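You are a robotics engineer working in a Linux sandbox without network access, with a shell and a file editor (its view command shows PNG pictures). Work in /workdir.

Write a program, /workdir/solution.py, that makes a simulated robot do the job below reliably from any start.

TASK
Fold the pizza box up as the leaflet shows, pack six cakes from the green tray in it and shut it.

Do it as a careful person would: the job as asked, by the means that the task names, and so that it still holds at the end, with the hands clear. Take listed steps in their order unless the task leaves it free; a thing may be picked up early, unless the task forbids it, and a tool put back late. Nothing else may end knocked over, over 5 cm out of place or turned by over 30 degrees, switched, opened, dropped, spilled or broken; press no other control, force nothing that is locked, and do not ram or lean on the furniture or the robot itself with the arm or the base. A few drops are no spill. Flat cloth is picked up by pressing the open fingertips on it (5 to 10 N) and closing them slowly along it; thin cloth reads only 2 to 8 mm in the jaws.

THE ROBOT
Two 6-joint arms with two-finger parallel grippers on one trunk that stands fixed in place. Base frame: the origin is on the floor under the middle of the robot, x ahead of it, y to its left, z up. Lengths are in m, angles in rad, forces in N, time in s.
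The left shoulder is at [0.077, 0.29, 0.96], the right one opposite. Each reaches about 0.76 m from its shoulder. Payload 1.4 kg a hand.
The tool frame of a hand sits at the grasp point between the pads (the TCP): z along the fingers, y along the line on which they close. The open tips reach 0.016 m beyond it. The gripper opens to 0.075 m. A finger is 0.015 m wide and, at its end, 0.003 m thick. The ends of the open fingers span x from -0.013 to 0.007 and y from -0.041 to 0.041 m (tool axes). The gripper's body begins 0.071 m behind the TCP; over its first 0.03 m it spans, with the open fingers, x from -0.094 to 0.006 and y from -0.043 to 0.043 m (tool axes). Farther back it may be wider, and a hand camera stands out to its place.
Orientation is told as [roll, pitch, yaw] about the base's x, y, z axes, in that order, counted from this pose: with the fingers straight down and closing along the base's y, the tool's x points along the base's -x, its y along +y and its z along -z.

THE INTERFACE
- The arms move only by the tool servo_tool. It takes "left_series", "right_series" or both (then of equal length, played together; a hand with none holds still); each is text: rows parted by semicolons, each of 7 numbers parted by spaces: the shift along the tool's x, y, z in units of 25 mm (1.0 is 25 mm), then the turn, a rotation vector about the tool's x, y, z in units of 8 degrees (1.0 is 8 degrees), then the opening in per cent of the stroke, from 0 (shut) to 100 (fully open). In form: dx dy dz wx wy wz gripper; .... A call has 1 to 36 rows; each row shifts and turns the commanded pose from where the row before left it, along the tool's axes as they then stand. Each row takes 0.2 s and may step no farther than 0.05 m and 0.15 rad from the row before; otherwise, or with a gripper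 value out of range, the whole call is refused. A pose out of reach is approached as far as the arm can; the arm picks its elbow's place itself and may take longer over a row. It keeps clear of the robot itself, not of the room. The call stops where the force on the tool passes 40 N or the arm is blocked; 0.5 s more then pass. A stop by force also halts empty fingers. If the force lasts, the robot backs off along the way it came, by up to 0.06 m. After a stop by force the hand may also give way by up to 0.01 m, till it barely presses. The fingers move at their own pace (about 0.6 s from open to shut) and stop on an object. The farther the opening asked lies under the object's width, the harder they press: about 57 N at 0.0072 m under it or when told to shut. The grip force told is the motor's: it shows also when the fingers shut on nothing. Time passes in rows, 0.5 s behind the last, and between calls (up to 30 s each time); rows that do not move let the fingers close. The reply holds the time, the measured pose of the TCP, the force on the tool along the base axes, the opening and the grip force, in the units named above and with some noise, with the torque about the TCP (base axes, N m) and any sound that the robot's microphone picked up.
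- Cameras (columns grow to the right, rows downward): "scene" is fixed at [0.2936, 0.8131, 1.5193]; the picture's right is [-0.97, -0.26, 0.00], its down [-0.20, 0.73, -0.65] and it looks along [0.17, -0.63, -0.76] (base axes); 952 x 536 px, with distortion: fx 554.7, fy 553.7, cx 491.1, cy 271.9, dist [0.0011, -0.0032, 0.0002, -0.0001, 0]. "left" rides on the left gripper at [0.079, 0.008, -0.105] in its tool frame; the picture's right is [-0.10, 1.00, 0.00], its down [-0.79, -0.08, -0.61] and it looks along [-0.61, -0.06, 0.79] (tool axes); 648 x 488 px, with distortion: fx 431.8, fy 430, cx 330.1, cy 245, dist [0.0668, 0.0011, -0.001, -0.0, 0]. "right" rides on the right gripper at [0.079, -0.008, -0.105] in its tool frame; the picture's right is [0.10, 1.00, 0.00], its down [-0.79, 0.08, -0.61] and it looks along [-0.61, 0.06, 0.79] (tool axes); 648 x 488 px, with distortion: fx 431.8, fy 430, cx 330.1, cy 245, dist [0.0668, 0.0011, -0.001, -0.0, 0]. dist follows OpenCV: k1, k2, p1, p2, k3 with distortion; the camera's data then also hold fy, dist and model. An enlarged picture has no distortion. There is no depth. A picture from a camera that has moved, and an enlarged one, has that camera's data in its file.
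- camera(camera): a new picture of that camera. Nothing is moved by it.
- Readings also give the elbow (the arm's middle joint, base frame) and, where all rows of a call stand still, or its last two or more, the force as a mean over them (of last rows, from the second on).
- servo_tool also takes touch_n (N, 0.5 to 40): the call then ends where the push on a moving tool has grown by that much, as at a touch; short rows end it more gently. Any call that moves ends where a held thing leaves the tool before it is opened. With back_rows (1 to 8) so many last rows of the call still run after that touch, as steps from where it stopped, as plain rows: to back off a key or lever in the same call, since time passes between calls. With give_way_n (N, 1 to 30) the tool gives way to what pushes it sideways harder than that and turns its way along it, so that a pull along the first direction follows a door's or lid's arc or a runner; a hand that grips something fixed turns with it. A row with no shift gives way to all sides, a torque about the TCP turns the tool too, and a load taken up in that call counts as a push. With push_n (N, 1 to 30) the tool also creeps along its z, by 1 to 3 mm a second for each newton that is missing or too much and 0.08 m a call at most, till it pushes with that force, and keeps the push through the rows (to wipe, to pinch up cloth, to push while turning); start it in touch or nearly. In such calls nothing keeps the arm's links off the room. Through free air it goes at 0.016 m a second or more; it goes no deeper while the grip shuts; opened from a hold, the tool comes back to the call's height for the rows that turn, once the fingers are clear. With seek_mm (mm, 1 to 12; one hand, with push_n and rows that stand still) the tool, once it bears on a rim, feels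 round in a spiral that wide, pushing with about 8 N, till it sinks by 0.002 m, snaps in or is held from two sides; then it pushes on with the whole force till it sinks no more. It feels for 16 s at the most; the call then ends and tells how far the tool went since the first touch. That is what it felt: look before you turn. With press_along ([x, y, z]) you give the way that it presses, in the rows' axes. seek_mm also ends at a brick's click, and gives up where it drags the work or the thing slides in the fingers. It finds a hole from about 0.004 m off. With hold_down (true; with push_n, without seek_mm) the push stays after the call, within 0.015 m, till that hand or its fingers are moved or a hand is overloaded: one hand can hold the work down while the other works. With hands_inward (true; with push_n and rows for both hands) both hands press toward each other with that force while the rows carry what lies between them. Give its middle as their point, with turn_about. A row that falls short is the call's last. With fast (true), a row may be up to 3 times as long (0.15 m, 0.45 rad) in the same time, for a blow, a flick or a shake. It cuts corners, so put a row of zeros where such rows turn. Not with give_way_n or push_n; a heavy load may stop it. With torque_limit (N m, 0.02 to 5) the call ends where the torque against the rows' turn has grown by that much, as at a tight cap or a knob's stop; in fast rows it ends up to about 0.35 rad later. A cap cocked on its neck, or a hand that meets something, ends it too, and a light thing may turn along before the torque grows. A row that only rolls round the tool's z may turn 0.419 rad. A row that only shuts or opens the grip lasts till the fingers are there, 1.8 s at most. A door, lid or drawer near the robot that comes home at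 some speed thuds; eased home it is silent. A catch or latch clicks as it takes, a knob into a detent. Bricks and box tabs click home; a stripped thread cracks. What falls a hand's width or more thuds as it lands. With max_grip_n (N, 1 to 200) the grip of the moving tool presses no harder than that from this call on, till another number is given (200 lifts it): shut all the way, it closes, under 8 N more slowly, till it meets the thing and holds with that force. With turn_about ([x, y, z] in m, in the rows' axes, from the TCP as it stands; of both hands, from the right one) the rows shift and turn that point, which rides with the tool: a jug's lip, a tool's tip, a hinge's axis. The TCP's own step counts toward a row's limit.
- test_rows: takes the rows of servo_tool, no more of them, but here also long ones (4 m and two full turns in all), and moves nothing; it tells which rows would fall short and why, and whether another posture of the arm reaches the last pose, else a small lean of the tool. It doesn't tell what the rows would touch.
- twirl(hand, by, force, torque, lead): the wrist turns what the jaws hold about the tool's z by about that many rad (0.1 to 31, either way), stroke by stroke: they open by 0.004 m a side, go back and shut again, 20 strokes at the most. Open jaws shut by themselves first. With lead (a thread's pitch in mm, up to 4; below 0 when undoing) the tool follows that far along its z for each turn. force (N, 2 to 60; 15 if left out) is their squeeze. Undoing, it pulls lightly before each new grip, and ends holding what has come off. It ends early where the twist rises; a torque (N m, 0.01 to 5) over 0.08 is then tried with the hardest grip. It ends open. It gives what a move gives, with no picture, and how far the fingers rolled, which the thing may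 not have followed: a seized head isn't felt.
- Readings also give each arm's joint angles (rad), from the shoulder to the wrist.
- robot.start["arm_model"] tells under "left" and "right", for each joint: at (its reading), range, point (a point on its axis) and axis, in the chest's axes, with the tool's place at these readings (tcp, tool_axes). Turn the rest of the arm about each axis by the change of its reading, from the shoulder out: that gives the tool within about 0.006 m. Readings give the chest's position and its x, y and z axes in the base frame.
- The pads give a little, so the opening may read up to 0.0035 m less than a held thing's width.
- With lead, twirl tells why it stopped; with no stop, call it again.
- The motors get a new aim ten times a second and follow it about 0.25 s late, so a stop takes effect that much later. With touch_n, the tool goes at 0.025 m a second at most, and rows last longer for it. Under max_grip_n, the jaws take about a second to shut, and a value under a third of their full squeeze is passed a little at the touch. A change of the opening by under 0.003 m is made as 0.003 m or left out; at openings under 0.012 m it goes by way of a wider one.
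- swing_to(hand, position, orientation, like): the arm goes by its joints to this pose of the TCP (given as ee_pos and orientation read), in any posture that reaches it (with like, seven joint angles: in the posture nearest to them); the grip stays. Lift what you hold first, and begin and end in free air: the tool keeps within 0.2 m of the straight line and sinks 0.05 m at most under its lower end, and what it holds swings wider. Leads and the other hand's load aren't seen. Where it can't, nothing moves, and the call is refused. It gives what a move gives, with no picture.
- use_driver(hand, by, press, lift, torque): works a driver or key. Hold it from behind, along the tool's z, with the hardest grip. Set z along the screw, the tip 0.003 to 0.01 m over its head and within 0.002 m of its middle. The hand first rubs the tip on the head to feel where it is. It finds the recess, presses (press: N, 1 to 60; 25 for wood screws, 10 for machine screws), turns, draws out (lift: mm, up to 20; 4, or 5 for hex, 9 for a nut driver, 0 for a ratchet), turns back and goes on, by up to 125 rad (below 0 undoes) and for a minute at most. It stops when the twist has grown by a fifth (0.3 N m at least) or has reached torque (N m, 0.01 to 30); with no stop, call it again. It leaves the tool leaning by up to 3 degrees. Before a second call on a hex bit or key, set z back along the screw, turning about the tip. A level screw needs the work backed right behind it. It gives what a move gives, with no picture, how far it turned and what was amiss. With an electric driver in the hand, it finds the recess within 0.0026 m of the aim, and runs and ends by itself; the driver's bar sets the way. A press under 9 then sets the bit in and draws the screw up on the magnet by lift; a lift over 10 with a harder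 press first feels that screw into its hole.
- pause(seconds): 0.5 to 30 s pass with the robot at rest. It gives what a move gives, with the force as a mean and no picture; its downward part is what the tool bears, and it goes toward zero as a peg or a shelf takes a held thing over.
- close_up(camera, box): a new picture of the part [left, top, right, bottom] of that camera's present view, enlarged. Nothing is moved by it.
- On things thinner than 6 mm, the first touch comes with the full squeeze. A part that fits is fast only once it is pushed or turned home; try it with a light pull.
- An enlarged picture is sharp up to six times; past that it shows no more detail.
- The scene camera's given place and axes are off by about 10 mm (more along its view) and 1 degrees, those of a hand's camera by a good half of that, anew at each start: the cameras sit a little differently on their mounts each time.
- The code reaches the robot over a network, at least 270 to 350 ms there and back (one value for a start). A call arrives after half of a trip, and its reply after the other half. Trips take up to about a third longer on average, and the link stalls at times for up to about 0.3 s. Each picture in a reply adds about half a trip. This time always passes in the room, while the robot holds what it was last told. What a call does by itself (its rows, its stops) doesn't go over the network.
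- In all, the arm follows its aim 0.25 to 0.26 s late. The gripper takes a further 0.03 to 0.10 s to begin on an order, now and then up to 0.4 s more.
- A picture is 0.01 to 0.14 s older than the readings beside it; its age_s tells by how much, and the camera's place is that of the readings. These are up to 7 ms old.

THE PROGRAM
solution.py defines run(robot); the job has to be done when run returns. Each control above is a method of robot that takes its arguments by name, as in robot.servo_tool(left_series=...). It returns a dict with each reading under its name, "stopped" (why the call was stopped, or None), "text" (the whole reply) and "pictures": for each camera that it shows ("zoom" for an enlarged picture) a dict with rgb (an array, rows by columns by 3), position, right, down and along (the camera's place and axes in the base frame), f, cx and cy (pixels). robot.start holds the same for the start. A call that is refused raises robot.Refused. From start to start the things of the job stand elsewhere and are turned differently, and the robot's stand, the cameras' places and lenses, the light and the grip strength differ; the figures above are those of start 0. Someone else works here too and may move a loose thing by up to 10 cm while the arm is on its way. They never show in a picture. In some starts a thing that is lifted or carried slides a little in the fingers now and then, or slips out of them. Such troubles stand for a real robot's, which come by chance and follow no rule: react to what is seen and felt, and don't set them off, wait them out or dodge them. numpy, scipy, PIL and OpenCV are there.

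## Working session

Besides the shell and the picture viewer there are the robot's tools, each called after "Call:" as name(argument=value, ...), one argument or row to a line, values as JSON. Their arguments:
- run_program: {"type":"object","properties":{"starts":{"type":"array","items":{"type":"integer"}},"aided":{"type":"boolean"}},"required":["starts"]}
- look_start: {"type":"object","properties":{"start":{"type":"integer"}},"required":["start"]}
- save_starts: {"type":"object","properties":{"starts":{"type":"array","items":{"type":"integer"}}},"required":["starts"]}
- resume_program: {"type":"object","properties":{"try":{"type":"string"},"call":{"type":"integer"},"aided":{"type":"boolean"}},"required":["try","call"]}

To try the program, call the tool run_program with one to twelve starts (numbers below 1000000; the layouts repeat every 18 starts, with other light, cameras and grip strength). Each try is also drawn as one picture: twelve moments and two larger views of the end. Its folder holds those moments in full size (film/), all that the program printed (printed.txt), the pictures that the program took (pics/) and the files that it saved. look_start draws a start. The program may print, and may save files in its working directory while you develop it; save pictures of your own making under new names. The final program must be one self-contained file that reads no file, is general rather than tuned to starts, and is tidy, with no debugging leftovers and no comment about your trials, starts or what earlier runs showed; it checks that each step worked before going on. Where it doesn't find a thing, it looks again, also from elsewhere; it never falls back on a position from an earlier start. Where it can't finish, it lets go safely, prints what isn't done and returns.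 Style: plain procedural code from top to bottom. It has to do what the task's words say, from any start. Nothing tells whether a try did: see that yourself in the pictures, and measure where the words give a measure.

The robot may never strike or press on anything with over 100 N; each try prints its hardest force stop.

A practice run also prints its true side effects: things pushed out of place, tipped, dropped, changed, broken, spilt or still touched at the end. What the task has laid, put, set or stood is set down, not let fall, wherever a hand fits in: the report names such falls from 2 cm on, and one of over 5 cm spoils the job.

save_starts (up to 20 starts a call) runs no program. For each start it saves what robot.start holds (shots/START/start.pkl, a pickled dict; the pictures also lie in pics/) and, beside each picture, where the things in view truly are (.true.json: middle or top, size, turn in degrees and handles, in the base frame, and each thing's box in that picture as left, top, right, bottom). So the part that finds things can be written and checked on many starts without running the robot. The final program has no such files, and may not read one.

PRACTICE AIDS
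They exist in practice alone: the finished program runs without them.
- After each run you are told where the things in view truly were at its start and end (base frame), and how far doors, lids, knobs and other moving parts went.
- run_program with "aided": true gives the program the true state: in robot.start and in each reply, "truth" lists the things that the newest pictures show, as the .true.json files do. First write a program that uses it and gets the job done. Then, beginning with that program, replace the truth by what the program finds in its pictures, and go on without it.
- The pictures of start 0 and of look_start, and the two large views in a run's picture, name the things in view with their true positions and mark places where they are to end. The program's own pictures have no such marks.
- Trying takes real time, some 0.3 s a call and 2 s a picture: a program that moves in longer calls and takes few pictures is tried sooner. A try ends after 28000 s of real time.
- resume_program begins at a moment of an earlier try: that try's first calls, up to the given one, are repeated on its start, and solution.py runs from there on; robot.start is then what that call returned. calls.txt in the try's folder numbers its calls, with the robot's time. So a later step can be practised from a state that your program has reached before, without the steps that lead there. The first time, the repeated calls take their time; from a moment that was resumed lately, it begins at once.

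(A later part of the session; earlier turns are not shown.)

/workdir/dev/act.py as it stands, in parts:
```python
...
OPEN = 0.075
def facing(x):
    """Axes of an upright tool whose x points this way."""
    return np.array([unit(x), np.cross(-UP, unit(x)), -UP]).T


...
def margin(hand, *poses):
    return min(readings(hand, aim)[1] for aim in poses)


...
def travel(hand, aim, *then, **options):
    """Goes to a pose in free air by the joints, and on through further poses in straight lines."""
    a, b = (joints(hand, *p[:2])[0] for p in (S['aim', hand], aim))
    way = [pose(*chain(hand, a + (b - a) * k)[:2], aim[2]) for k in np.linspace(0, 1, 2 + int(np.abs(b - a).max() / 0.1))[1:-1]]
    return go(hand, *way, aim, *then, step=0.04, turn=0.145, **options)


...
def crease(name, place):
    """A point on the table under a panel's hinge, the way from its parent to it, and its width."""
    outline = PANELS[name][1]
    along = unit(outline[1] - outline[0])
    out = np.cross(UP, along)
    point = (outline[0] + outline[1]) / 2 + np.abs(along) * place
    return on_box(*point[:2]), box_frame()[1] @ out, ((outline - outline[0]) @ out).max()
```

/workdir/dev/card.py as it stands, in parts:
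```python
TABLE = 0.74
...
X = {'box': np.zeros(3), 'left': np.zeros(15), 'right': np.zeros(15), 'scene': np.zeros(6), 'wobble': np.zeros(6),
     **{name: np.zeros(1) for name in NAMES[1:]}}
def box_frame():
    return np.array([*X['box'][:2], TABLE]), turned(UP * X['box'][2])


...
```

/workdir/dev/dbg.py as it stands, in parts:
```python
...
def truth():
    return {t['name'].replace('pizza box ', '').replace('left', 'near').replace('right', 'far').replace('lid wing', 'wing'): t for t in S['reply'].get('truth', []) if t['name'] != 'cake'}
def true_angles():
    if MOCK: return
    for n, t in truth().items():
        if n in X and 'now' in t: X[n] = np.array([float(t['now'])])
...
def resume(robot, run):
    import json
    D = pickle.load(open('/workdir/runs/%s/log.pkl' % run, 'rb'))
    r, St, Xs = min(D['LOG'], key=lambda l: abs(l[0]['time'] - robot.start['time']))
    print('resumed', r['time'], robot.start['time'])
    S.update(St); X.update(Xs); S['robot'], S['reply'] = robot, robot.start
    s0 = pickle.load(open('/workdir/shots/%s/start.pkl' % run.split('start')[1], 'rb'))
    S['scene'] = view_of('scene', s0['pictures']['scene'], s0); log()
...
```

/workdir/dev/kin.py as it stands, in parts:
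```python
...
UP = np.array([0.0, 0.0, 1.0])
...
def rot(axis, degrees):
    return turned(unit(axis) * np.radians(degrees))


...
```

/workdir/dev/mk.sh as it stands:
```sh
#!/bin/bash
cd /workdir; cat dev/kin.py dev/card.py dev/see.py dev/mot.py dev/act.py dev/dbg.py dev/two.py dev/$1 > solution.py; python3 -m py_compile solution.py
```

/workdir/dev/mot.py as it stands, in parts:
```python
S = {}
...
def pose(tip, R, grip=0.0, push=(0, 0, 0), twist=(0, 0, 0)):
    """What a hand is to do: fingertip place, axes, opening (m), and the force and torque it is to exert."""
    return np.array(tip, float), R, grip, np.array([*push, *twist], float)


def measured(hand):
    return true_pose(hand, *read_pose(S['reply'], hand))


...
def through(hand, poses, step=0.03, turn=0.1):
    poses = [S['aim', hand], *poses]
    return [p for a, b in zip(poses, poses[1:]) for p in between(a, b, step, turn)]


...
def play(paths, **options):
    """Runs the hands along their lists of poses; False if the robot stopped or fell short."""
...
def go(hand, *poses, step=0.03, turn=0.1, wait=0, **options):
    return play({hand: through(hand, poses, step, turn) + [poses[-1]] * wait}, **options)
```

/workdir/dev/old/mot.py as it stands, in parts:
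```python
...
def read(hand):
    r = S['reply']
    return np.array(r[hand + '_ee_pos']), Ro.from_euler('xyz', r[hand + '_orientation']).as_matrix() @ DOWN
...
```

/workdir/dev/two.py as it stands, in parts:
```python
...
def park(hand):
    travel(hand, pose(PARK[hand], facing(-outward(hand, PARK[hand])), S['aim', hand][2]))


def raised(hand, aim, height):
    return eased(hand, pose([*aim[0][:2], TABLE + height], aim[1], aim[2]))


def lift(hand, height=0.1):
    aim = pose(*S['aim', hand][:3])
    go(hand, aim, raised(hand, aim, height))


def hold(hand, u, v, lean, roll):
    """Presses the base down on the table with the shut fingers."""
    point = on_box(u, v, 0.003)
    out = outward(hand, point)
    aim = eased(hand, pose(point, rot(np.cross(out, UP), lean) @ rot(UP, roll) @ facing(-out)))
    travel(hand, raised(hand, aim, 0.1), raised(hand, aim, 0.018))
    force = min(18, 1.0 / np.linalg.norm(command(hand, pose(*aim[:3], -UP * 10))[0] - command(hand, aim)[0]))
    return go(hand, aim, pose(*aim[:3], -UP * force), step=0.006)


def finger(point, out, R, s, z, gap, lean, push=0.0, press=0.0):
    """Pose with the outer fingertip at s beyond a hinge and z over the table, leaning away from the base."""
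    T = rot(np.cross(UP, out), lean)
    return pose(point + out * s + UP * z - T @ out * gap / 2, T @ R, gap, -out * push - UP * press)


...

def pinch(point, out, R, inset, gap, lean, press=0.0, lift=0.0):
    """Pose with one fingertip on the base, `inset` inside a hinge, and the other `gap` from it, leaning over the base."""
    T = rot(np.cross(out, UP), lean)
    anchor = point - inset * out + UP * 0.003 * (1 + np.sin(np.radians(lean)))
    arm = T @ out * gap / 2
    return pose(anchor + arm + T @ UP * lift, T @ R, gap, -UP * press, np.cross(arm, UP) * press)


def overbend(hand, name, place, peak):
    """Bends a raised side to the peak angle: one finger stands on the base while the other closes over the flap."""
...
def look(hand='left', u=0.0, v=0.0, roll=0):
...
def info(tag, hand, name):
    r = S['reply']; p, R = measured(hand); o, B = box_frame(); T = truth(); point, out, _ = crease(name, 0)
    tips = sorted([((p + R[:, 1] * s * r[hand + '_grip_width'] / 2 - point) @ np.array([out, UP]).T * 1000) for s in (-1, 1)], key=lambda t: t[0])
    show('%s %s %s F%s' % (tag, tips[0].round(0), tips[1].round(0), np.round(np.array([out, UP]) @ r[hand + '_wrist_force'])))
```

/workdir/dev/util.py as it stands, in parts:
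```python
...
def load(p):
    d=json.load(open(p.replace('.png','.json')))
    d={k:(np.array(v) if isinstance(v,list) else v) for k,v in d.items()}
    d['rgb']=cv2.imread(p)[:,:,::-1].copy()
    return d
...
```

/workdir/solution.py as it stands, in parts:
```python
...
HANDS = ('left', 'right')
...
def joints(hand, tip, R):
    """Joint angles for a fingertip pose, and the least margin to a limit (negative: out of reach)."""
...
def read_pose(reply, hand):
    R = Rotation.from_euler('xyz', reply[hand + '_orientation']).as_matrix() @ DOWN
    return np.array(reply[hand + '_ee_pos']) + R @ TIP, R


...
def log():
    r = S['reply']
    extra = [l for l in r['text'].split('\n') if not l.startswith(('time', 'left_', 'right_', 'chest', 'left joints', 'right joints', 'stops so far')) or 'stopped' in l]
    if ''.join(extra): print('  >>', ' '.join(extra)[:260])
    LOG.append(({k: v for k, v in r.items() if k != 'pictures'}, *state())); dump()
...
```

View /tmp/a.png

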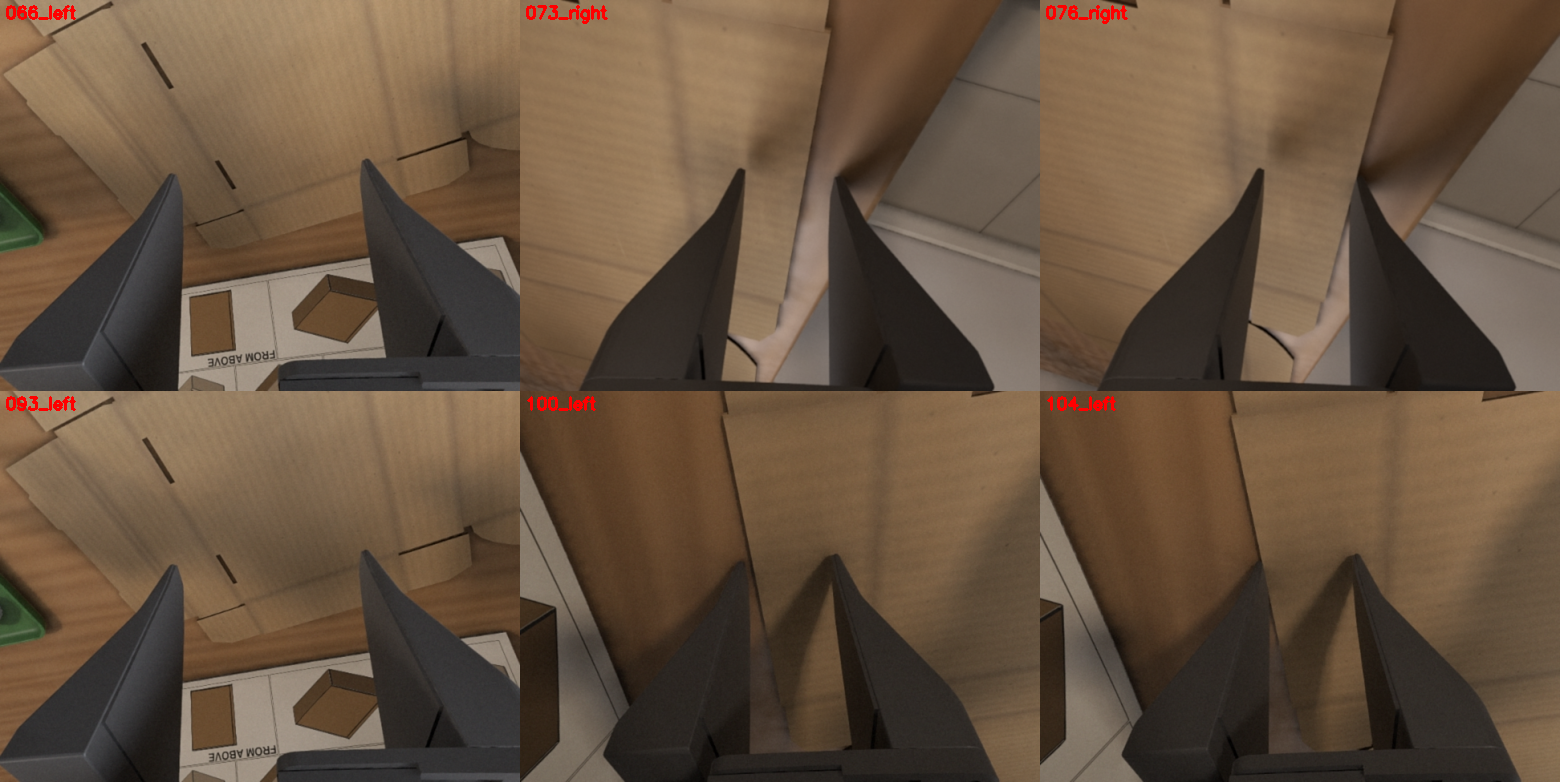

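```bash
cd /workdir; python3 - <<'E'
s=open('/workdir/dev/two.py').read()
s=s.replace("def hold(hand, u, v, lean, roll):","def hold(hand, u, v, lean, roll, against=(0, 0)):").replace("return go(hand, aim, pose(*aim[:3], -UP * force), step=0.006)","return go(hand, aim, pose(*aim[:3], -UP * force * 0.7), pose(*aim[:3], box_frame()[1] @ [*against, -force]), step=0.006)")
open('/workdir/dev/two.py','w').write(s)
E
cat > dev/e9.py <<'E'


def trial(hand, name, place, sign, width, force, gap, lean, side, press=3):
    point, out, _ = crease(name, place)
    T = rot(out, side)
    def at(s, z, push=0, press=0):
        p = finger(point, out, T @ facing(sign * np.cross(out, UP)), s, z, gap, lean, push, press); return p
    first = at(width + 0.009, 0)
    if margin(hand, first) < 0.02: print('no reach', lean, side); return
    travel(hand, at(width + 0.009, 0.015))
    go(hand, first, at(width + 0.009, 0, 0, press + 1), at(width, 0, 2, press + 1), at(width, 0, force, press), step=0.004)
    z0 = (measured(hand)[0][2] - TABLE - gap / 2 * np.sin(np.radians(lean))) * 1000
    go(hand, at(width, 0, force, -1), at(width, 0.007, force, -2), step=0.002)
    p = measured(hand)[0]
    print(hand, 'sign', sign, 'lean', lean, 'side', side, 'cam low' if (T @ facing(sign * np.cross(out, UP)))[2, 0] < 0 else '', 'z0 %.1f z %.1f s %.0f' % (z0, (p[2] - TABLE - gap / 2 * np.sin(np.radians(lean))) * 1000, ((p - point) @ out + gap / 2) * 1000), 'A', truth().get(name, {}).get('now'))
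    go(hand, at(width, 0.012), at(width + 0.012, 0.015), step=0.01)


def run(robot):
    resume(robot, '024_start3'); true_angles()
    hold('left', 0.055, 0.005, 0, 80, (-3, 0))
    for lean, side in ((3, 12), (3, -12), (8, -12), (8, -22), (3, -22), (8, 22), (3, 22), (16, 0), (16, -12), (16, 12)):
        trial('right', 'near side', -0.02, -1, 0.051, 7, 0.075 if lean < 6 else 0.035, lean, side)
    lift('right', 0.05); park('right'); lift('left'); look()
    park('left'); hold('right', -0.055, -0.045, 20, -80, (3, 0))
    for lean, side in ((8, 0), (3, 0), (8, 15), (8, -15), (3, 25), (3, -25)):
        trial('left', 'far side', -0.02, 1, 0.051, 7, 0.075 if lean < 6 else 0.035, lean, side)
E
sh dev/mk.sh e9.py; python3 dev/mock.py 3 46 | grep -v '^- '
```

```text
resumed 128.9 128.9
no reach 3 12
no reach 3 -12
right sign -1 lean 8 side -12 cam low z0 -8.7 z 36.8 s -7 A 0.4
right sign -1 lean 8 side -22 cam low z0 -7.4 z 41.1 s -9 A 0.4
right sign -1 lean 3 side -22 cam low z0 -8.4 z 40.3 s -11 A 0.4
no reach 8 22
no reach 3 22
no reach 16 0
right sign -1 lean 16 side -12 cam low z0 -7.3 z 39.7 s -4 A 0.4
PLATE right 14
no reach 16 12
PLATE right 14
left sign 1 lean 8 side 0  z0 -7.4 z 22.1 s 1 A 0.4
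left sign 1 lean 3 side 0  z0 -11.6 z 14.0 s -3 A 0.4
no reach 8 15
left sign 1 lean 8 side -15  z0 -10.5 z 19.0 s 3 A 0.4
left sign 1 lean 3 side 25 cam low z0 -7.5 z 20.1 s 2 A 0.4
left sign 1 lean 3 side -25  z0 -14.7 z 13.4 s 4 A 0.4
mock: time 245 calls 45 pics 1
```

```bash
cd /workdir; sed -i 's/((3, 12), (3, -12), (8, -12), (8, -22), (3, -22), (8, 22), (3, 22), (16, 0), (16, -12), (16, 12))/((8, -12), (8, -22), (3, -22), (3, -16), (16, -12), (6, -13), (3, -32))/; s/((8, 0), (3, 0), (8, 15), (8, -15), (3, 25), (3, -25))/((8, 0), (3, 0), (13, 0), (8, 8), (8, -15), (3, 25), (3, -25))/' dev/e9.py; sh dev/mk.sh e9.py; python3 dev/mock.py 3 46 | grep -v '^- ' | grep -v sign
```

```text
resumed 128.9 128.9
PLATE right 14
no reach 13 0
no reach 8 8
mock: time 271 calls 57 pics 1
```

Call:
resume_program(
  try="024_start3",
  call=47,
  aided=true,
)

```text
start 3: the program ran to its end; ended at 272 s after 58 calls; force stops 0; side effects: cake box is still touched; picture: runs/026_start3/film.png
truly, at the start (base frame, m): pizza box middle [0.435, 0.186, 0.741], turned 6.0 degrees; cake middle [0.452, -0.251, 0.758], turned -1.0 degrees; pizza box inside top [0.435, 0.188, 0.743], turned 6.0 degrees; cake middle [0.454, -0.173, 0.758], turned -1.0 degrees; cake middle [0.376, -0.093, 0.758], turned -1.0 degrees; cake middle [0.374, -0.171, 0.758], turned -1.0 degrees; cake middle [0.372, -0.249, 0.758], turned -1.0 degrees; cake middle [0.456, -0.095, 0.758], turned -1.0 degrees; green tray middle [0.414, -0.172, 0.747], turned -1.0 degrees; pizza box left front ear middle [0.32, 0.066, 0.741], turned to -0.0 degrees (shut 90.0, open 0.0); pizza box left side middle [0.308, 0.173, 0.741], turned to 0.0 degrees (shut 90.0, open 0.0); pizza box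 front wall middle [0.446, 0.08, 0.741], turned to -0.0 degrees (shut 90.0, open 0.0); pizza box wall top middle [0.449, 0.051, 0.741], turned to -0.0 degrees (shut 90.0, open 0.0); pizza box left back ear middle [0.297, 0.279, 0.741], turned to 0.0 degrees (shut 90.0, open 0.0); pizza box inner wall middle [0.452, 0.023, 0.741], turned to -0.0 degrees (shut 90.0, open 0.0); pizza box back wall middle [0.424, 0.293, 0.741], turned to -0.0 degrees (shut 90.0, open 0.0)
truly, at the end (base frame, m): pizza box middle [0.417, 0.234, 0.741], turned 8.0 degrees; pizza box inside top [0.416, 0.236, 0.743], turned 8.0 degrees; cake middle [0.376, -0.093, 0.758], turned -1.0 degrees; cake middle [0.374, -0.171, 0.758], turned -1.0 degrees; cake middle [0.372, -0.249, 0.758], turned -1.0 degrees; cake middle [0.456, -0.095, 0.758], turned -1.0 degrees; pizza box right side middle [0.543, 0.251, 0.742], turned to 1.0 degrees (shut 90.0, open 0.0); pizza box left side middle [0.291, 0.217, 0.742], turned to 1.3 degrees (shut 90.0, open 0.0); pizza box front wall middle [0.431, 0.128, 0.742], turned to 0.1 degrees (shut 90.0, open 0.0); pizza box left front ear middle [0.305, 0.111, 0.742], turned to 0.1 degrees (shut 90.0, open 0.0); pizza box right front ear middle [0.557, 0.145, 0.742], turned to 0.2 degrees (shut 90.0, open 0.0); pizza box wall top middle [0.435, 0.099, 0.742], turned to -0.0 degrees (shut 90.0, open 0.0); pizza box right back ear middle [0.528, 0.357, 0.742], turned to 0.3 degrees (shut 90.0, open 0.0); pizza box inner wall middle [0.439, 0.071, 0.742], turned to -0.0 degrees (shut 90.0, open 0.0); pizza box back wall middle [0.402, 0.341, 0.741], turned to 0.0 degrees (shut 90.0, open 0.0); pizza box left back ear middle [0.276, 0.323, 0.742], turned to 0.3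 degrees (shut 90.0, open 0.0)
truly, parts that move: pizza box left front ear turns from 90 (shut) to 0 (open) degrees: -0 at the start, -0 to 0.2 on the way, 0.1 at the end; pizza box left side turns from 90 (shut) to 0 (open) degrees: 0 at the start, 0 to 5.1 on the way, 1.3 at the end; pizza box front wall turns from 90 (shut) to 0 (open) degrees: -0 at the start, -0 to 0.1 on the way, 0.1 at the end; pizza box wall top turns from 90 (shut) to 0 (open) degrees: -0 at the start, -0 to -0 on the way, -0 at the end; pizza box left back ear turns from 90 (shut) to 0 (open) degrees: 0 at the start, 0 to 0.3 on the way, 0.3 at the end; pizza box inner wall turns from 90 (shut) to 0 (open) degrees: -0 at the start, -0 to -0 on the way, -0 at the end; pizza box back wall turns from 90 (shut) to 0 (open) degrees: -0 at the start, -0 to 0.1 on the way, 0 at the end; pizza box left lid wing turns from 90 (shut) to 0 (open) degrees: 0.1 at the start, 0.1 to 0.1 on the way, 0.1 at the end
resumed 128.9 129.3
  >> taken
right sign -1 lean 8 side -12 cam low z0 2.5 z 8.6 s 45 A 3.8
right sign -1 lean 8 side -22 cam low z0 4.1 z 6.5 s 45 A 0.6
right sign -1 lean 3 side -22 cam low z0 3.9 z 7.2 s 45 A 2.7
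right sign -1 lean 3 side -16 cam low z0 2.7 z 8.2 s 45 A 5.1
right sign -1 lean 16 side -12 cam low z0 3.7 z 9.2 s 45 A 3.6
right sign -1 lean 6 side -13 cam low z0 3.0 z 6.6 s 45 A 2.8
right sign -1 lean 3 side -32 cam low z0 4.1 z 7.6 s 44 A 1.7
look [412.  229.3   6.7] 0.96 t=212 box [0.417, 0.233] 7.0/0 NS=1
left sign 1 lean 8 side 0  z0 -1.2 z 10.7 s 50 A 11.7
left sign 1 lean 3 side 0  z0 -1.9 z 5.4 s 49 A 6.3
no reach 13 0
no reach 8 8
left sign 1 lean 8 side -15  z0 0.7 z 6.0 s 50 A 4.7
left sign 1 lean 3 side 25 cam low z0 1.0 z 7.2 s 50 A 6.5
left sign 1 lean 3 side -25  z0 1.2 z 6.6 s 48 A 3.9
```

```bash
cd /workdir; python3 - <<'E'
s=open('/workdir/dev/two.py').read()
a=s.index("def finger("); b=s.index("def pinch(")
s=s[:a]+'''def fingering(hand, name, place, sign, width):
    """A maker of poses that put the outer fingertip at s beyond a hinge and z over the table, leaning as the arm's reach allows."""
    point, out, _ = crease(name, place)

    def maker(lean, sideways):
        T = rot(np.cross(UP, out), lean)
        R = T @ rot(out, sideways) @ facing(sign * np.cross(out, UP))

        def at(s, z, push=0.0, press=0.0, gap=min(OPEN, 0.0062 / np.sin(np.radians(lean)))):
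            return pose(point + out * s + UP * z - T @ out * gap / 2, R, gap, -out * push - UP * press)
        return at

    makers = [maker(lean, sideways) for lean, sideways in sorted(((a, b) for a in (8, 5, 3, 14, 20) for b in range(-40, 41, 4)), key=lambda o: abs(o[1]) + 2 * abs(o[0] - 8))]
    reach = lambda at: margin(hand, at(width + 0.01, 0.015), at(width * 0.5, width * 0.8))
    return next((at for at in makers if reach(at) > 0.04), max(makers, key=reach))


def carry(hand, at, width, top, force):
    """A fingertip on the table presses on a flap's edge and carries it up to the top angle."""
    path = through(hand, [at(width + 0.009, 0.01)], 0.015)
    path += through(hand, [at(width + 0.009, 0.01), at(width + 0.009, 0), at(width + 0.009, 0, 0, 4), at(width, 0, 2, 4), at(width, 0, force, 3), at(width, 0, force, -1)], 0.005)[-12:]
    for angle in np.radians(np.arange(2, top, 200 * 0.001 / width)):
        path.append(at(width * np.cos(angle), width * np.sin(angle), force * np.cos(angle - 0.3), force * np.sin(angle - 0.3)))
    return play({hand: path})


def raise_side(hand, name, sign):
    width = 0.051
    at = fingering(hand, name, -0.02, sign, width)
    travel(hand, raised(hand, at(width + 0.009, 0), 0.05))
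    carry(hand, at, width, 56, 8); info('carried', hand, name)
    go(hand, at(0.04, 0.044, 2), at(0.062, 0.035), step=0.012); info('off', hand, name)
    go(hand, at(0.062, 0.004), at(0.05, 0.002, 3), at(0.044, 0.012, 4, -1), at(0.03, 0.025, 3, -1), at(0.012, 0.032, 2, 0, 0.035), at(-0.002, 0.034, 1.5, 0, 0.025), step=0.008, wait=1); info('over', hand, name)
    go(hand, at(0.012, 0.038, gap=0.035), at(0.035, 0.06, gap=0.035), step=0.015); info('off', hand, name)


'''+s[b:]
s=s.replace('''    path = through(hand, [at(width + 0.009, 0.01)], 0.015)
    path += through(hand, [at(width + 0.009, 0.01), at(width + 0.009, 0), at(width + 0.009, 0, 0, 4), at(width, 0, 2, 4), at(width, 0, force, 3), at(width, 0, force, -1)], 0.005)[-12:]
''','''    go(hand, at(width + 0.009, 0.012), step=0.015)
    path = through(hand, [at(width + 0.009, 0), at(width + 0.009, 0, 0, 4), at(width, 0, 2, 4), at(width, 0, force, 3), at(width, 0, force, -1)], 0.005)
''')
open('/workdir/dev/two.py','w').write(s)
E
cat > dev/e8.py <<'E'


def run(robot):
    resume(robot, '024_start3'); true_angles()
    hold('left', 0.055, 0.005, 0, 80, (-3, 0))
    raise_side('right', 'near side', -1); X['near side'][0] = 48
    park('right'); lift('left'); look()
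    park('left'); hold('right', -0.055, -0.045, 20, -80, (3, 0))
    raise_side('left', 'far side', 1); X['far side'][0] = 48
    lift('right'); park('right'); look()
    for name in ('far side', 'near side'):
        if X[name][0] > 25: overbend('left', name, 0, 143); X[name][0] = 88
    look()
E
sh dev/mk.sh e8.py; python3 dev/mock.py 3 46 | grep -v '^- '
```

```text
resumed 128.9 128.9
REACH right 0.01 14 16 [ 1.11  1.26  0.58  0.99  0.04 -0.59]
mock: time 249 calls 34 pics 3
```

Call:
resume_program(
  try="024_start3",
  call=47,
  aided=true,
)

```text
start 3: the program ran to its end; ended at 209 s after 27 calls; force stops 1, the hardest at 40 N; side effects: none; picture: runs/027_start3/film.png
truly, at the start (base frame, m): pizza box middle [0.435, 0.186, 0.741], turned 6.0 degrees; cake middle [0.452, -0.251, 0.758], turned -1.0 degrees; pizza box inside top [0.435, 0.188, 0.743], turned 6.0 degrees; cake middle [0.454, -0.173, 0.758], turned -1.0 degrees; cake middle [0.376, -0.093, 0.758], turned -1.0 degrees; cake middle [0.374, -0.171, 0.758], turned -1.0 degrees; cake middle [0.372, -0.249, 0.758], turned -1.0 degrees; cake middle [0.456, -0.095, 0.758], turned -1.0 degrees; green tray middle [0.414, -0.172, 0.747], turned -1.0 degrees; pizza box left front ear middle [0.32, 0.066, 0.741], turned to -0.0 degrees (shut 90.0, open 0.0); pizza box left side middle [0.308, 0.173, 0.741], turned to 0.0 degrees (shut 90.0, open 0.0); pizza box front wall middle [0.446, 0.08, 0.741], turned to -0.0 degrees (shut 90.0, open 0.0); pizza box wall top middle [0.449, 0.051, 0.741], turned to -0.0 degrees (shut 90.0, open 0.0); pizza box left back ear middle [0.297, 0.279, 0.741], turned to 0.0 degrees (shut 90.0, open 0.0); pizza box inner wall middle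 [0.452, 0.023, 0.741], turned to -0.0 degrees (shut 90.0, open 0.0); pizza box back wall middle [0.424, 0.293, 0.741], turned to -0.0 degrees (shut 90.0, open 0.0)
truly, at the end (base frame, m): pizza box middle [0.394, 0.24, 0.742], turned 8.0 degrees; cake middle [0.452, -0.251, 0.758], turned -1.0 degrees; pizza box inside top [0.393, 0.241, 0.743], turned 8.0 degrees; cake middle [0.454, -0.173, 0.758], turned -1.0 degrees; cake middle [0.376, -0.093, 0.758], turned -1.0 degrees; cake middle [0.374, -0.171, 0.758], turned -1.0 degrees; cake middle [0.372, -0.249, 0.758], turned -1.0 degrees; cake middle [0.456, -0.095, 0.758], turned -1.0 degrees; green tray middle [0.414, -0.172, 0.747], turned -1.0 degrees; pizza box left side middle [0.268, 0.223, 0.742], turned to 0.2 degrees (shut 90.0, open 0.0); pizza box back wall middle [0.38, 0.346, 0.742], turned to -0.0 degrees (shut 90.0, open 0.0); pizza box front wall middle [0.408, 0.133, 0.742], turned to 0.0 degrees (shut 90.0, open 0.0); pizza box left back ear middle [0.254, 0.329, 0.742], turned to 0.3 degrees (shut 90.0, open 0.0); pizza box wall top middle [0.411, 0.105, 0.742], turned to -0.0 degrees (shut 90.0, open 0.0); pizza box left front ear middle [0.282, 0.117, 0.742], turned to 0.2 degrees (shut 90.0, open 0.0); pizza box right side middle [0.52, 0.256, 0.744], turned to 5.3 degrees (shut 90.0, open 0.0)
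truly, parts that move: pizza box left front ear turns from 90 (shut) to 0 (open) degrees: -0 at the start, -0 to 0.2 on the way, 0.2 at the end; pizza box left side turns from 90 (shut) to 0 (open) degrees: 0 at the start, 0 to 0.4 on the way, 0.2 at the end; pizza box front wall turns from 90 (shut) to 0 (open) degrees: -0 at the start, -0 to 0.1 on the way, 0 at the end; pizza box wall top turns from 90 (shut) to 0 (open) degrees: -0 at the start, -0 to -0 on the way, -0 at the end; pizza box left back ear turns from 90 (shut) to 0 (open) degrees: 0 at the start, 0 to 0.3 on the way, 0.3 at the end; pizza box inner wall turns from 90 (shut) to 0 (open) degrees: -0 at the start, -0 to -0 on the way, -0 at the end; pizza box back wall turns from 90 (shut) to 0 (open) degrees: -0 at the start, -0 to 0.1 on the way, -0 at the end; pizza box left lid wing turns from 90 (shut) to 0 (open) degrees: 0.1 at the start, 0.1 to 0.1 on the way, 0.1 at the end
resumed 128.9 129.3
  >> taken
carried [-51.  42.] [-7. 31.] F[2. 0.] t=149 box [0.417, 0.233] 7.0/0 
off [17. 35.] [62. 28.] F[-1. -1.] t=151 box [0.417, 0.233] 7.0/0 
over [-38.  43.] [-13.  39.] F[1. 1.] t=155 box [0.417, 0.233] 7.0/0 
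off [ 1. 62.] [36. 57.] F[-3. -1.] t=156 box [0.417, 0.233] 7.0/0 
look [411.3 229.3   6.4] 0.95 t=166 box [0.417, 0.233] 7.0/0 
carried [-4. 24.] [42. 19.] F[11. -2.] t=189 box [0.411, 0.237] 9.0/0 FS=22
off [18. 43.] [63. 37.] F[-5.  0.] t=191 box [0.41, 0.237] 9.0/0 FS=5
  >> stopped in row 6 (left hand): the force on the tool passed its limit at 40 N (the readings are from after the stop); the commanded pose is now the measured one
over [9. 7.] [53. -0.] F[-3.  1.] t=193 box [0.41, 0.238] 9.0/0 FS=5
off [ 1. 65.] [35. 60.] F[-5. -2.] t=195 box [0.394, 0.24] 8.0/0 FS=5
look [389.4 236.5   7. ] 0.99 t=206 box [0.394, 0.24] 8.0/0 FS=5
look [389.9 237.4   7.3] 0.98 t=209 box [0.394, 0.24] 8.0/0 FS=5
```

```bash
cd /workdir; for r in 009 010 011 012; do echo == $r; cut -c1-170 runs/${r}*/printed.txt | head -24; done; cat > /tmp/s.py <<'E'
import glob,pickle
exec(open('/workdir/solution.py').read())
for run in ('025','027','016'):
    D=pickle.load(open(glob.glob('/workdir/runs/%s*'%run)[0]+'/log.pkl','rb'))
    for r,St,Xs in D['LOG']:
        if r['stopped']: print(run,r['stopped'][:40],[ (h,np.round(joints(h,*read_pose(r,h))[0],2),np.round(joints(h,*St['sent',h])[0],2)) for h in HANDS if h in r['stopped']])
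E
python3 /tmp/s.py
```

```text
== 009
close t=57 box [0.442, 0.19, 0.741] 7.0 tilt 0 LS=14 | l tcp [-119    0   18] cmd [-115    0    6] F [-4  0  7] g 61.7
arc t=60 box [0.444, 0.19, 0.741] 7.0 tilt 0 LS=33 | l tcp [-115    0   23] cmd [-108    0   -6] F [-3 -1 16] g 54.0
arc t=62 box [0.448, 0.192, 0.741] 8.0 tilt 0 LS=41 | l tcp [-110    1   26] cmd [-102    0   -2] F [-3 -1 10] g 46.7
arc t=64 box [0.448, 0.192, 0.741] 8.0 tilt 0 LS=54 | l tcp [-106    2   30] cmd [-94   0   1] F [-5  1  7] g 46.2
up t=67 box [0.451, 0.194, 0.742] 8.0 tilt 0 LS=24 | l tcp [-123    1   57] cmd [-124    0   56] F [ 3 -1 -1] g 75.0
close t=71 box [0.453, 0.196, 0.742] 8.0 tilt 0 LS=25 | l tcp [-116   -1   18] cmd [-114    0    6] F [-3  0  5] g 52.5
arc t=74 box [0.458, 0.201, 0.741] 10.0 tilt 0 LS=41 | l tcp [-109   -1   21] cmd [-107    0   -6] F [-4  0 14] g 44.0
arc t=76 box [0.458, 0.201, 0.741] 10.0 tilt 0 LS=55 | l tcp [-105    0   25] cmd [-100    0   -2] F [-2  1 10] g 41.5
arc t=78 box [0.459, 0.201, 0.741] 10.0 tilt 0 LS=71 | l tcp [-98   2  30] cmd [-93   0   0] F [-1 -1 10] g 37.5
up t=81 box [0.461, 0.202, 0.741] 11.0 tilt 0 LS=34 | l tcp [-123    1   57] cmd [-123    0   56] F [1 0 1] g 74.5
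close t=85 box [0.464, 0.205, 0.741] 11.0 tilt 0 LS=36 | l tcp [-113    0   18] cmd [-111    0    6] F [-2  1  3] g 48.3
arc t=89 box [0.466, 0.206, 0.741] 12.0 tilt 0 LS=77 | l tcp [-101   -1   19] cmd [-105    0   -7] F [-2  0 12] g 21.3
arc t=91 box [0.466, 0.206, 0.741] 12.0 tilt 0 LS=89 | l tcp [-97   1  21] cmd [-98   0  -3] F [-3  1  6] g 21.3
arc t=92 box [0.466, 0.206, 0.741] 12.0 tilt 0 LS=102 | l tcp [-94   2  21] cmd [-91   0  -1] F [-4  1  5] g 21.3
up t=95 box [0.466, 0.207, 0.741] 12.0 tilt 0 LS=51 | l tcp [-124    1   57] cmd [-123    0   56] F [ 3 -1  0] g 74.7
open t=95 box [0.466, 0.207, 0.741] 12.0 tilt 0 LS=51 | l tcp [-124    1   57] cmd [-123    0   56] F [ 3 -1  0] g 74.7
over t=106 box [0.466, 0.207, 0.741] 12.0 tilt 0 LS=92 | l tcp [-89   4  26] cmd [-83   0  -3] F [-4  0  6] g 45.0
0.1
  rel t=109 box [0.466, 0.207, 0.741] 12.0 tilt 0 LS=51 | l tcp [-110    0   46] cmd [-110    0   46] F [ 2 -1 -3] g 75.0
over t=114 box [0.466, 0.206, 0.741] 12.0 tilt 0 LS=94 | l tcp [-93   3  25] cmd [-80   0  -5] F [-6  2  8] g 38.7
1.8
  rel t=116 box [0.467, 0.207, 0.741] 12.0 tilt 0 LS=51 | l tcp [-110    2   47] cmd [-110    0   46] F [ 1 -1 -2] g 74.5
over t=121 box [0.467, 0.206, 0.741] 12.0 tilt 0 LS=94 | l tcp [-91   3  26] cmd [-78   0  -6] F [-2  0  5] g 40.8
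2.5
== 010
  >> ['stopped in row 11 (left hand): the held thing left the tool; the commanded pose is now the measured one']
drag t=155 box [0.451, 0.364, 0.742] 78.0 tilt 0 LS=59 | l tcp [-86  30  15] cmd [-100   30    1] F [ 2  1 11] g 0.0
over t=167 box [0.448, 0.392, 0.741] 83.0 tilt 0 LS=59 | l tcp [-83  -1  29] cmd [-64   0  -6] F [-3  2 11] g 36.2
9.7
  rel t=172 box [0.447, 0.399, 0.741] 83.0 tilt 0 LS=55 | l tcp [-90   6  74] cmd [-89   0  82] F [1 0 0] g 74.7
over t=181 box [0.448, 0.396, 0.741] 83.0 tilt 0 LS=45 | l tcp [-70   1  19] cmd [-60   0  -8] F [-3  2  8] g 24.3
0.1
  rel t=186 box [0.446, 0.398, 0.742] 83.0 tilt 0 LS=45 | l tcp [-89   3  72] cmd [-89   0  82] F [0 1 0] g 75.0
over t=195 box [0.448, 0.391, 0.741] 82.0 tilt 0 LS=45 | l tcp [-66   0  17] cmd [-55   0 -10] F [-3  2  9] g 14.7
0.1
  rel t=200 box [0.447, 0.393, 0.741] 83.0 tilt 0 LS=45 | l tcp [-89   2  76] cmd [-89   0  82] F [ 1 -1 -1] g 74.7
over t=210 box [0.448, 0.386, 0.741] 82.0 tilt 0 LS=45 | l tcp [-66   1  17] cmd [-55   0 -10] F [-2  3  8] g 14.3
0.1
  rel t=215 box [0.445, 0.388, 0.741] 82.0 tilt 0 LS=45 | l tcp [-90   4  74] cmd [-89   0  82] F [ 1 -1 -1] g 75.0
over t=224 box [0.446, 0.381, 0.741] 81.0 tilt 0 LS=45 | l tcp [-67   1  16] cmd [-55   0 -10] F [-2  3  8] g 14.3
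0.1
  rel t=241 box [0.445, 0.383, 0.742] 81.0 tilt 0 LS=45 | l tcp [-91   4  75] cmd [-89   0  82] F [ 0  0 -1] g 75.0
over t=250 box [0.446, 0.375, 0.741] 81.0 tilt 0 LS=45 | l tcp [-66   2  16] cmd [-52   0 -12] F [-1  2  8] g 9.5
0.1
  rel t=255 box [0.445, 0.378, 0.742] 81.0 tilt 0 LS=45 | l tcp [-91   1  76] cmd [-89   0  82] F [ 1 -1 -2] g 75.0
over t=266 box [0.446, 0.369, 0.741] 80.0 tilt 0 LS=45 | l tcp [-66   1  15] cmd [-52   0 -12] F [-2  0  9] g 7.3
0.0
  rel t=282 box [0.444, 0.371, 0.742] 80.0 tilt 0 LS=45 | l tcp [-92   3  74] cmd [-89   0  82] F [ 0 -1 -1] g 75.0
later t=345 box [0.444, 0.371, 0.742] 80.0 tilt 0 LS=45 | l tcp [-92   1  77] cmd [-89   0  82] F [ 0 -1 -1] g 75.0
== 011
over t=155 box [0.468, 0.208, 0.741] 12.0 tilt 0 LS=119 | l tcp [-77  -2  20] cmd [-68   0  -9] F [-3  0  7] g 20.3
0.9
  rel t=160 box [0.469, 0.21, 0.741] 12.0 tilt 0 LS=65 | l tcp [-98  -2  80] cmd [-100    0   82] F [ 1 -1 -1] g 74.5
over t=167 box [0.469, 0.21, 0.741] 11.0 tilt 0 LS=122 | l tcp [-76  -3  21] cmd [-62   0  -9] F [-2 -1  5] g 20.5
2.5
  rel t=172 box [0.471, 0.212, 0.741] 11.0 tilt 0 LS=69 | l tcp [-89  -2  82] cmd [-94   0  82] F [ 1 -1 -2] g 74.7
over t=178 box [0.473, 0.213, 0.741] 11.0 tilt 0 LS=129 | l tcp [-74  -1  21] cmd [-55   0 -10] F [-6  0  7] g 15.5
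3.0
  rel t=183 box [0.474, 0.215, 0.742] 10.0 tilt 0 LS=73 | l tcp [-85  -4  82] cmd [-89   0  82] F [2 0 0] g 75.0
over t=191 box [0.476, 0.216, 0.741] 10.0 tilt 0 LS=135 LFE=-1 LBE=-1 | l tcp [-71  -3  22] cmd [-55   0 -10] F [-3 -2  9] g 15.0
3.2
  rel t=202 box [0.476, 0.218, 0.742] 10.0 tilt 0 LS=80 LFE=-1 LBE=-1 | l tcp [-84  -3  79] cmd [-89   0  82] F [ 1 -1 -1] g 74.7
over t=209 box [0.477, 0.219, 0.742] 10.0 tilt 0 LS=125 LFE=-1 LBE=-1 | l tcp [-77  -2  26] cmd [-51   0 -12] F [-7 -1 13] g 5.0
31.2
  rel t=214 box [0.478, 0.223, 0.741] 10.0 tilt 0 LS=80 LFE=-1 LBE=-1 | l tcp [-84  -2  80] cmd [-89   0  82] F [ 3 -2 -1] g 75.0
over t=222 box [0.48, 0.224, 0.741] 10.0 tilt 0 LS=129 LFE=-1 LBE=-1 | l tcp [-76  -2  24] cmd [-51   0 -12] F [-5 -2 10] g 6.7
7.7
  rel t=227 box [0.481, 0.227, 0.742] 11.0 tilt 0 LS=80 LFE=-1 LBE=-1 | l tcp [-86  -1  80] cmd [-89   0  82] F [ 1 -1 -1] g 74.5
== 012
hold t=10 box [0.354, 0.139, 0.741] -16.0 tilt 0  | r tcp [  -4 -162   25] cmd [  -4 -165   15] F [ 0 -1  7] g 0.0
hold t=12 box [0.354, 0.139, 0.741] -16.0 tilt 0  | r tcp [  -4 -162   24] cmd [  -4 -165    5] F [-3 -5 14] g 0.0
hold t=13 box [0.354, 0.139, 0.742] -16.0 tilt 0  | r tcp [  -4 -162   23] cmd [  -4 -165   -5] F [-3 -7 23] g 0.0
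hold t=14 box [0.354, 0.139, 0.742] -16.0 tilt 0  | r tcp [  -4 -163   21] cmd [  -4 -165  -15] F [ -6 -10  31] g 0.0
  >> ["left hand out of reach, approached as far as the arm can: row 1 (row 1: the arm would meet the robot's body; short by 0.025 m and 0.0 rad)"]
  >> ["left hand out of reach, approached as far as the arm can: row 1 (row 1: the arm would meet the robot's body; short by 0.003 m and 0.0 rad)"]
down t=17 box [0.354, 0.139, 0.742] -16.0 tilt 0  | l tcp [-175  -11  112] cmd [-175  -10   15] F [0 0 1] g 0.0
  >> ["left hand out of reach, approached as far as the arm can: row 1 (row 1: the arm would meet the robot's body; short by 0.004 m and 0.0 rad)"]
down t=18 box [0.354, 0.139, 0.742] -16.0 tilt 0  | l tcp [-175  -11  112] cmd [-175  -10    7] F [-1  0  1] g 0.0
in t=19 box [0.354, 0.139, 0.742] -16.0 tilt 0  | l tcp [-160   -4  112] cmd [-157  -10   10] F [-1  1 -2] g 0.0
in t=21 box [0.354, 0.139, 0.742] -16.0 tilt 0  | l tcp [-145   -4  112] cmd [-142  -10   10] F [-1  1  0] g 0.0
in t=22 box [0.354, 0.139, 0.742] -16.0 tilt 0  | l tcp [-136   -4  112] cmd [-132  -10   10] F [-1  1  0] g 0.0
arc 0 t=24 box [0.354, 0.139, 0.742] -16.0 tilt 0  | l tcp [-135   -5  115] cmd [-134  -10   15] F [ 0  0 -1] g 0.0
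arc 10 t=26 box [0.354, 0.139, 0.742] -16.0 tilt 0  | l tcp [-133   -6  124] cmd [-133  -10   23] F [ 0  0 -2] g 0.0
arc 20 t=27 box [0.354, 0.139, 0.742] -16.0 tilt 0  | l tcp [-132   -6  132] cmd [-131  -10   31] F [-1  0 -2] g 0.0
arc 30 t=28 box [0.354, 0.139, 0.742] -16.0 tilt 0  | l tcp [-128   -7  138] cmd [-127  -10   37] F [ 1  0 -1] g 0.0
arc 45 t=31 box [0.354, 0.139, 0.742] -16.0 tilt 0  | l tcp [-121   -8  147] cmd [-120  -10   44] F [-1  0  0] g 0.0
arc 60 t=32 box [0.354, 0.139, 0.742] -16.0 tilt 0  | l tcp [-116   -8  153] cmd [-115  -10   50] F [-1  0  0] g 0.0
arc 75 t=33 box [0.354, 0.139, 0.742] -16.0 tilt 0  | l tcp [-110   -7  156] cmd [-109  -10   52] F [-1  1 -1] g 0.0
arc 90 t=34 box [0.355, 0.139, 0.742] -16.0 tilt 0  | l tcp [-106   -6  155] cmd [-103  -10   53] F [-2  0 -1] g 0.0
arc 105 t=36 box [0.355, 0.139, 0.742] -16.0 tilt 0  | l tcp [-98  -6 154] cmd [-93 -10  51] F [-2  1  0] g 0.0
arc 120 t=37 box [0.355, 0.139, 0.742] -16.0 tilt 0  | l tcp [-88  -5 150] cmd [-84 -10  47] F [-2  0  1] g 0.0
arc 135 t=38 box [0.355, 0.139, 0.742] -16.0 tilt 0  | l tcp [-81  -5 144] cmd [-76 -10  41] F [-1  0  0] g 0.0
arc 150 t=40 box [0.355, 0.139, 0.742] -16.0 tilt 0  | l tcp [-73  -5 137] cmd [-70 -10  34] F [-1  0  0] g 0.0
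025 stopped in row 4 (right hand): the force [('right', array([0.92, 1.11, 1.06, 0.63, 0.08, 1.34]), array([ 0.9 ,  1.22,  1.09,  0.68, -0.06,  1.32]))]
027 stopped in row 6 (left hand): the force  [('left', array([-0.06,  1.27,  0.7 ,  1.32, -0.  , -1.67]), array([-0.08,  0.94,  1.22,  1.14, -0.02, -1.7 ]))]
016 stopped in row 4 (left hand): the force  [('left', array([-0.53,  0.39,  2.38,  0.33,  0.06,  1.01]), array([-0.51,  0.47,  2.4 ,  0.33, -0.06,  1.01]))]
```

```bash
cd /workdir; cat > dev/e9.py <<'E'


def trial(hand, name, place, sign, width, force, lean, side, press=3, wait=1, step=0.002):
    point, out, _ = crease(name, place)
    T = rot(np.cross(UP, out), lean); R = T @ rot(out, side) @ facing(sign * np.cross(out, UP)); gap = min(OPEN, 0.0062 / np.sin(np.radians(lean)))
    at = lambda s, z, push=0, press=0: pose(point + out * s + UP * z - T @ out * gap / 2, R, gap, -out * push - UP * press)
    def tip():
        p, M = measured(hand); p = p + M[:, 1] * np.sign(M[:, 1] @ out) * gap / 2 - point
        return '%.0f,%.1f' % (p @ out * 1000, p[2] * 1000)
    go(hand, at(width + 0.012, 0.018), at(width + 0.005, 0.012), step=0.012)
    go(hand, at(width + 0.005, 0), at(width + 0.005, 0, 0, press + 1), at(width - 0.003, 0, 3, press), at(width - 0.003, 0, force, press), step=0.004, wait=wait)
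    a = tip(); f = S['reply'][hand + '_wrist_force'] @ out
    go(hand, at(width - 0.003, 0, force, -1), at(width - 0.003, 0.012, force, -1), step=step)
    print('N', force, 'lean', lean, side, 'p', press, 'w', wait, 'st', step, '|', a, 'F%.0f' % f, '>', tip(), 'A', truth().get(name, {}).get('now'))
    go(hand, at(width, 0.014), at(width + 0.012, 0.018), step=0.01)


def run(robot):
    resume(robot, '024_start3'); true_angles()
    hold('left', 0.055, 0.005, 0, 80, (-3, 0))
    point, out, _ = crease('near side', -0.02)
    travel('right', pose(point + out * 0.045 + UP * 0.04, rot(out, -24) @ facing(-np.cross(out, UP)), 0.045))
    t = lambda *a, **k: trial('right', 'near side', -0.02, -1, 0.051, *a, **k)
    for lean in (8, 3, 16):
        for force in (4, 6, 10): t(force, lean, -24)
    for force in (4, 6, 10): t(force, 8, -14)
    t(6, 8, -24, wait=20); t(6, 8, -24, step=0.012); t(6, 8, -24, press=7); t(6, 8, -24, press=1); t(6, 26, -20); t(6, 8, -34)
E
sh dev/mk.sh e9.py; python3 dev/mock.py 3 46 | grep -v '^- ' | grep -v '^N'
```

```text
resumed 128.9 128.9
PLATE right 14
PLATE right 14
PLATE right 14
PLATE right 14
PLATE right 14
PLATE right 14
PLATE right -3
PLATE right -2
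PLATE right 6
PLATE right -3
PLATE right 4
mock: time 310 calls 75 pics 0
```

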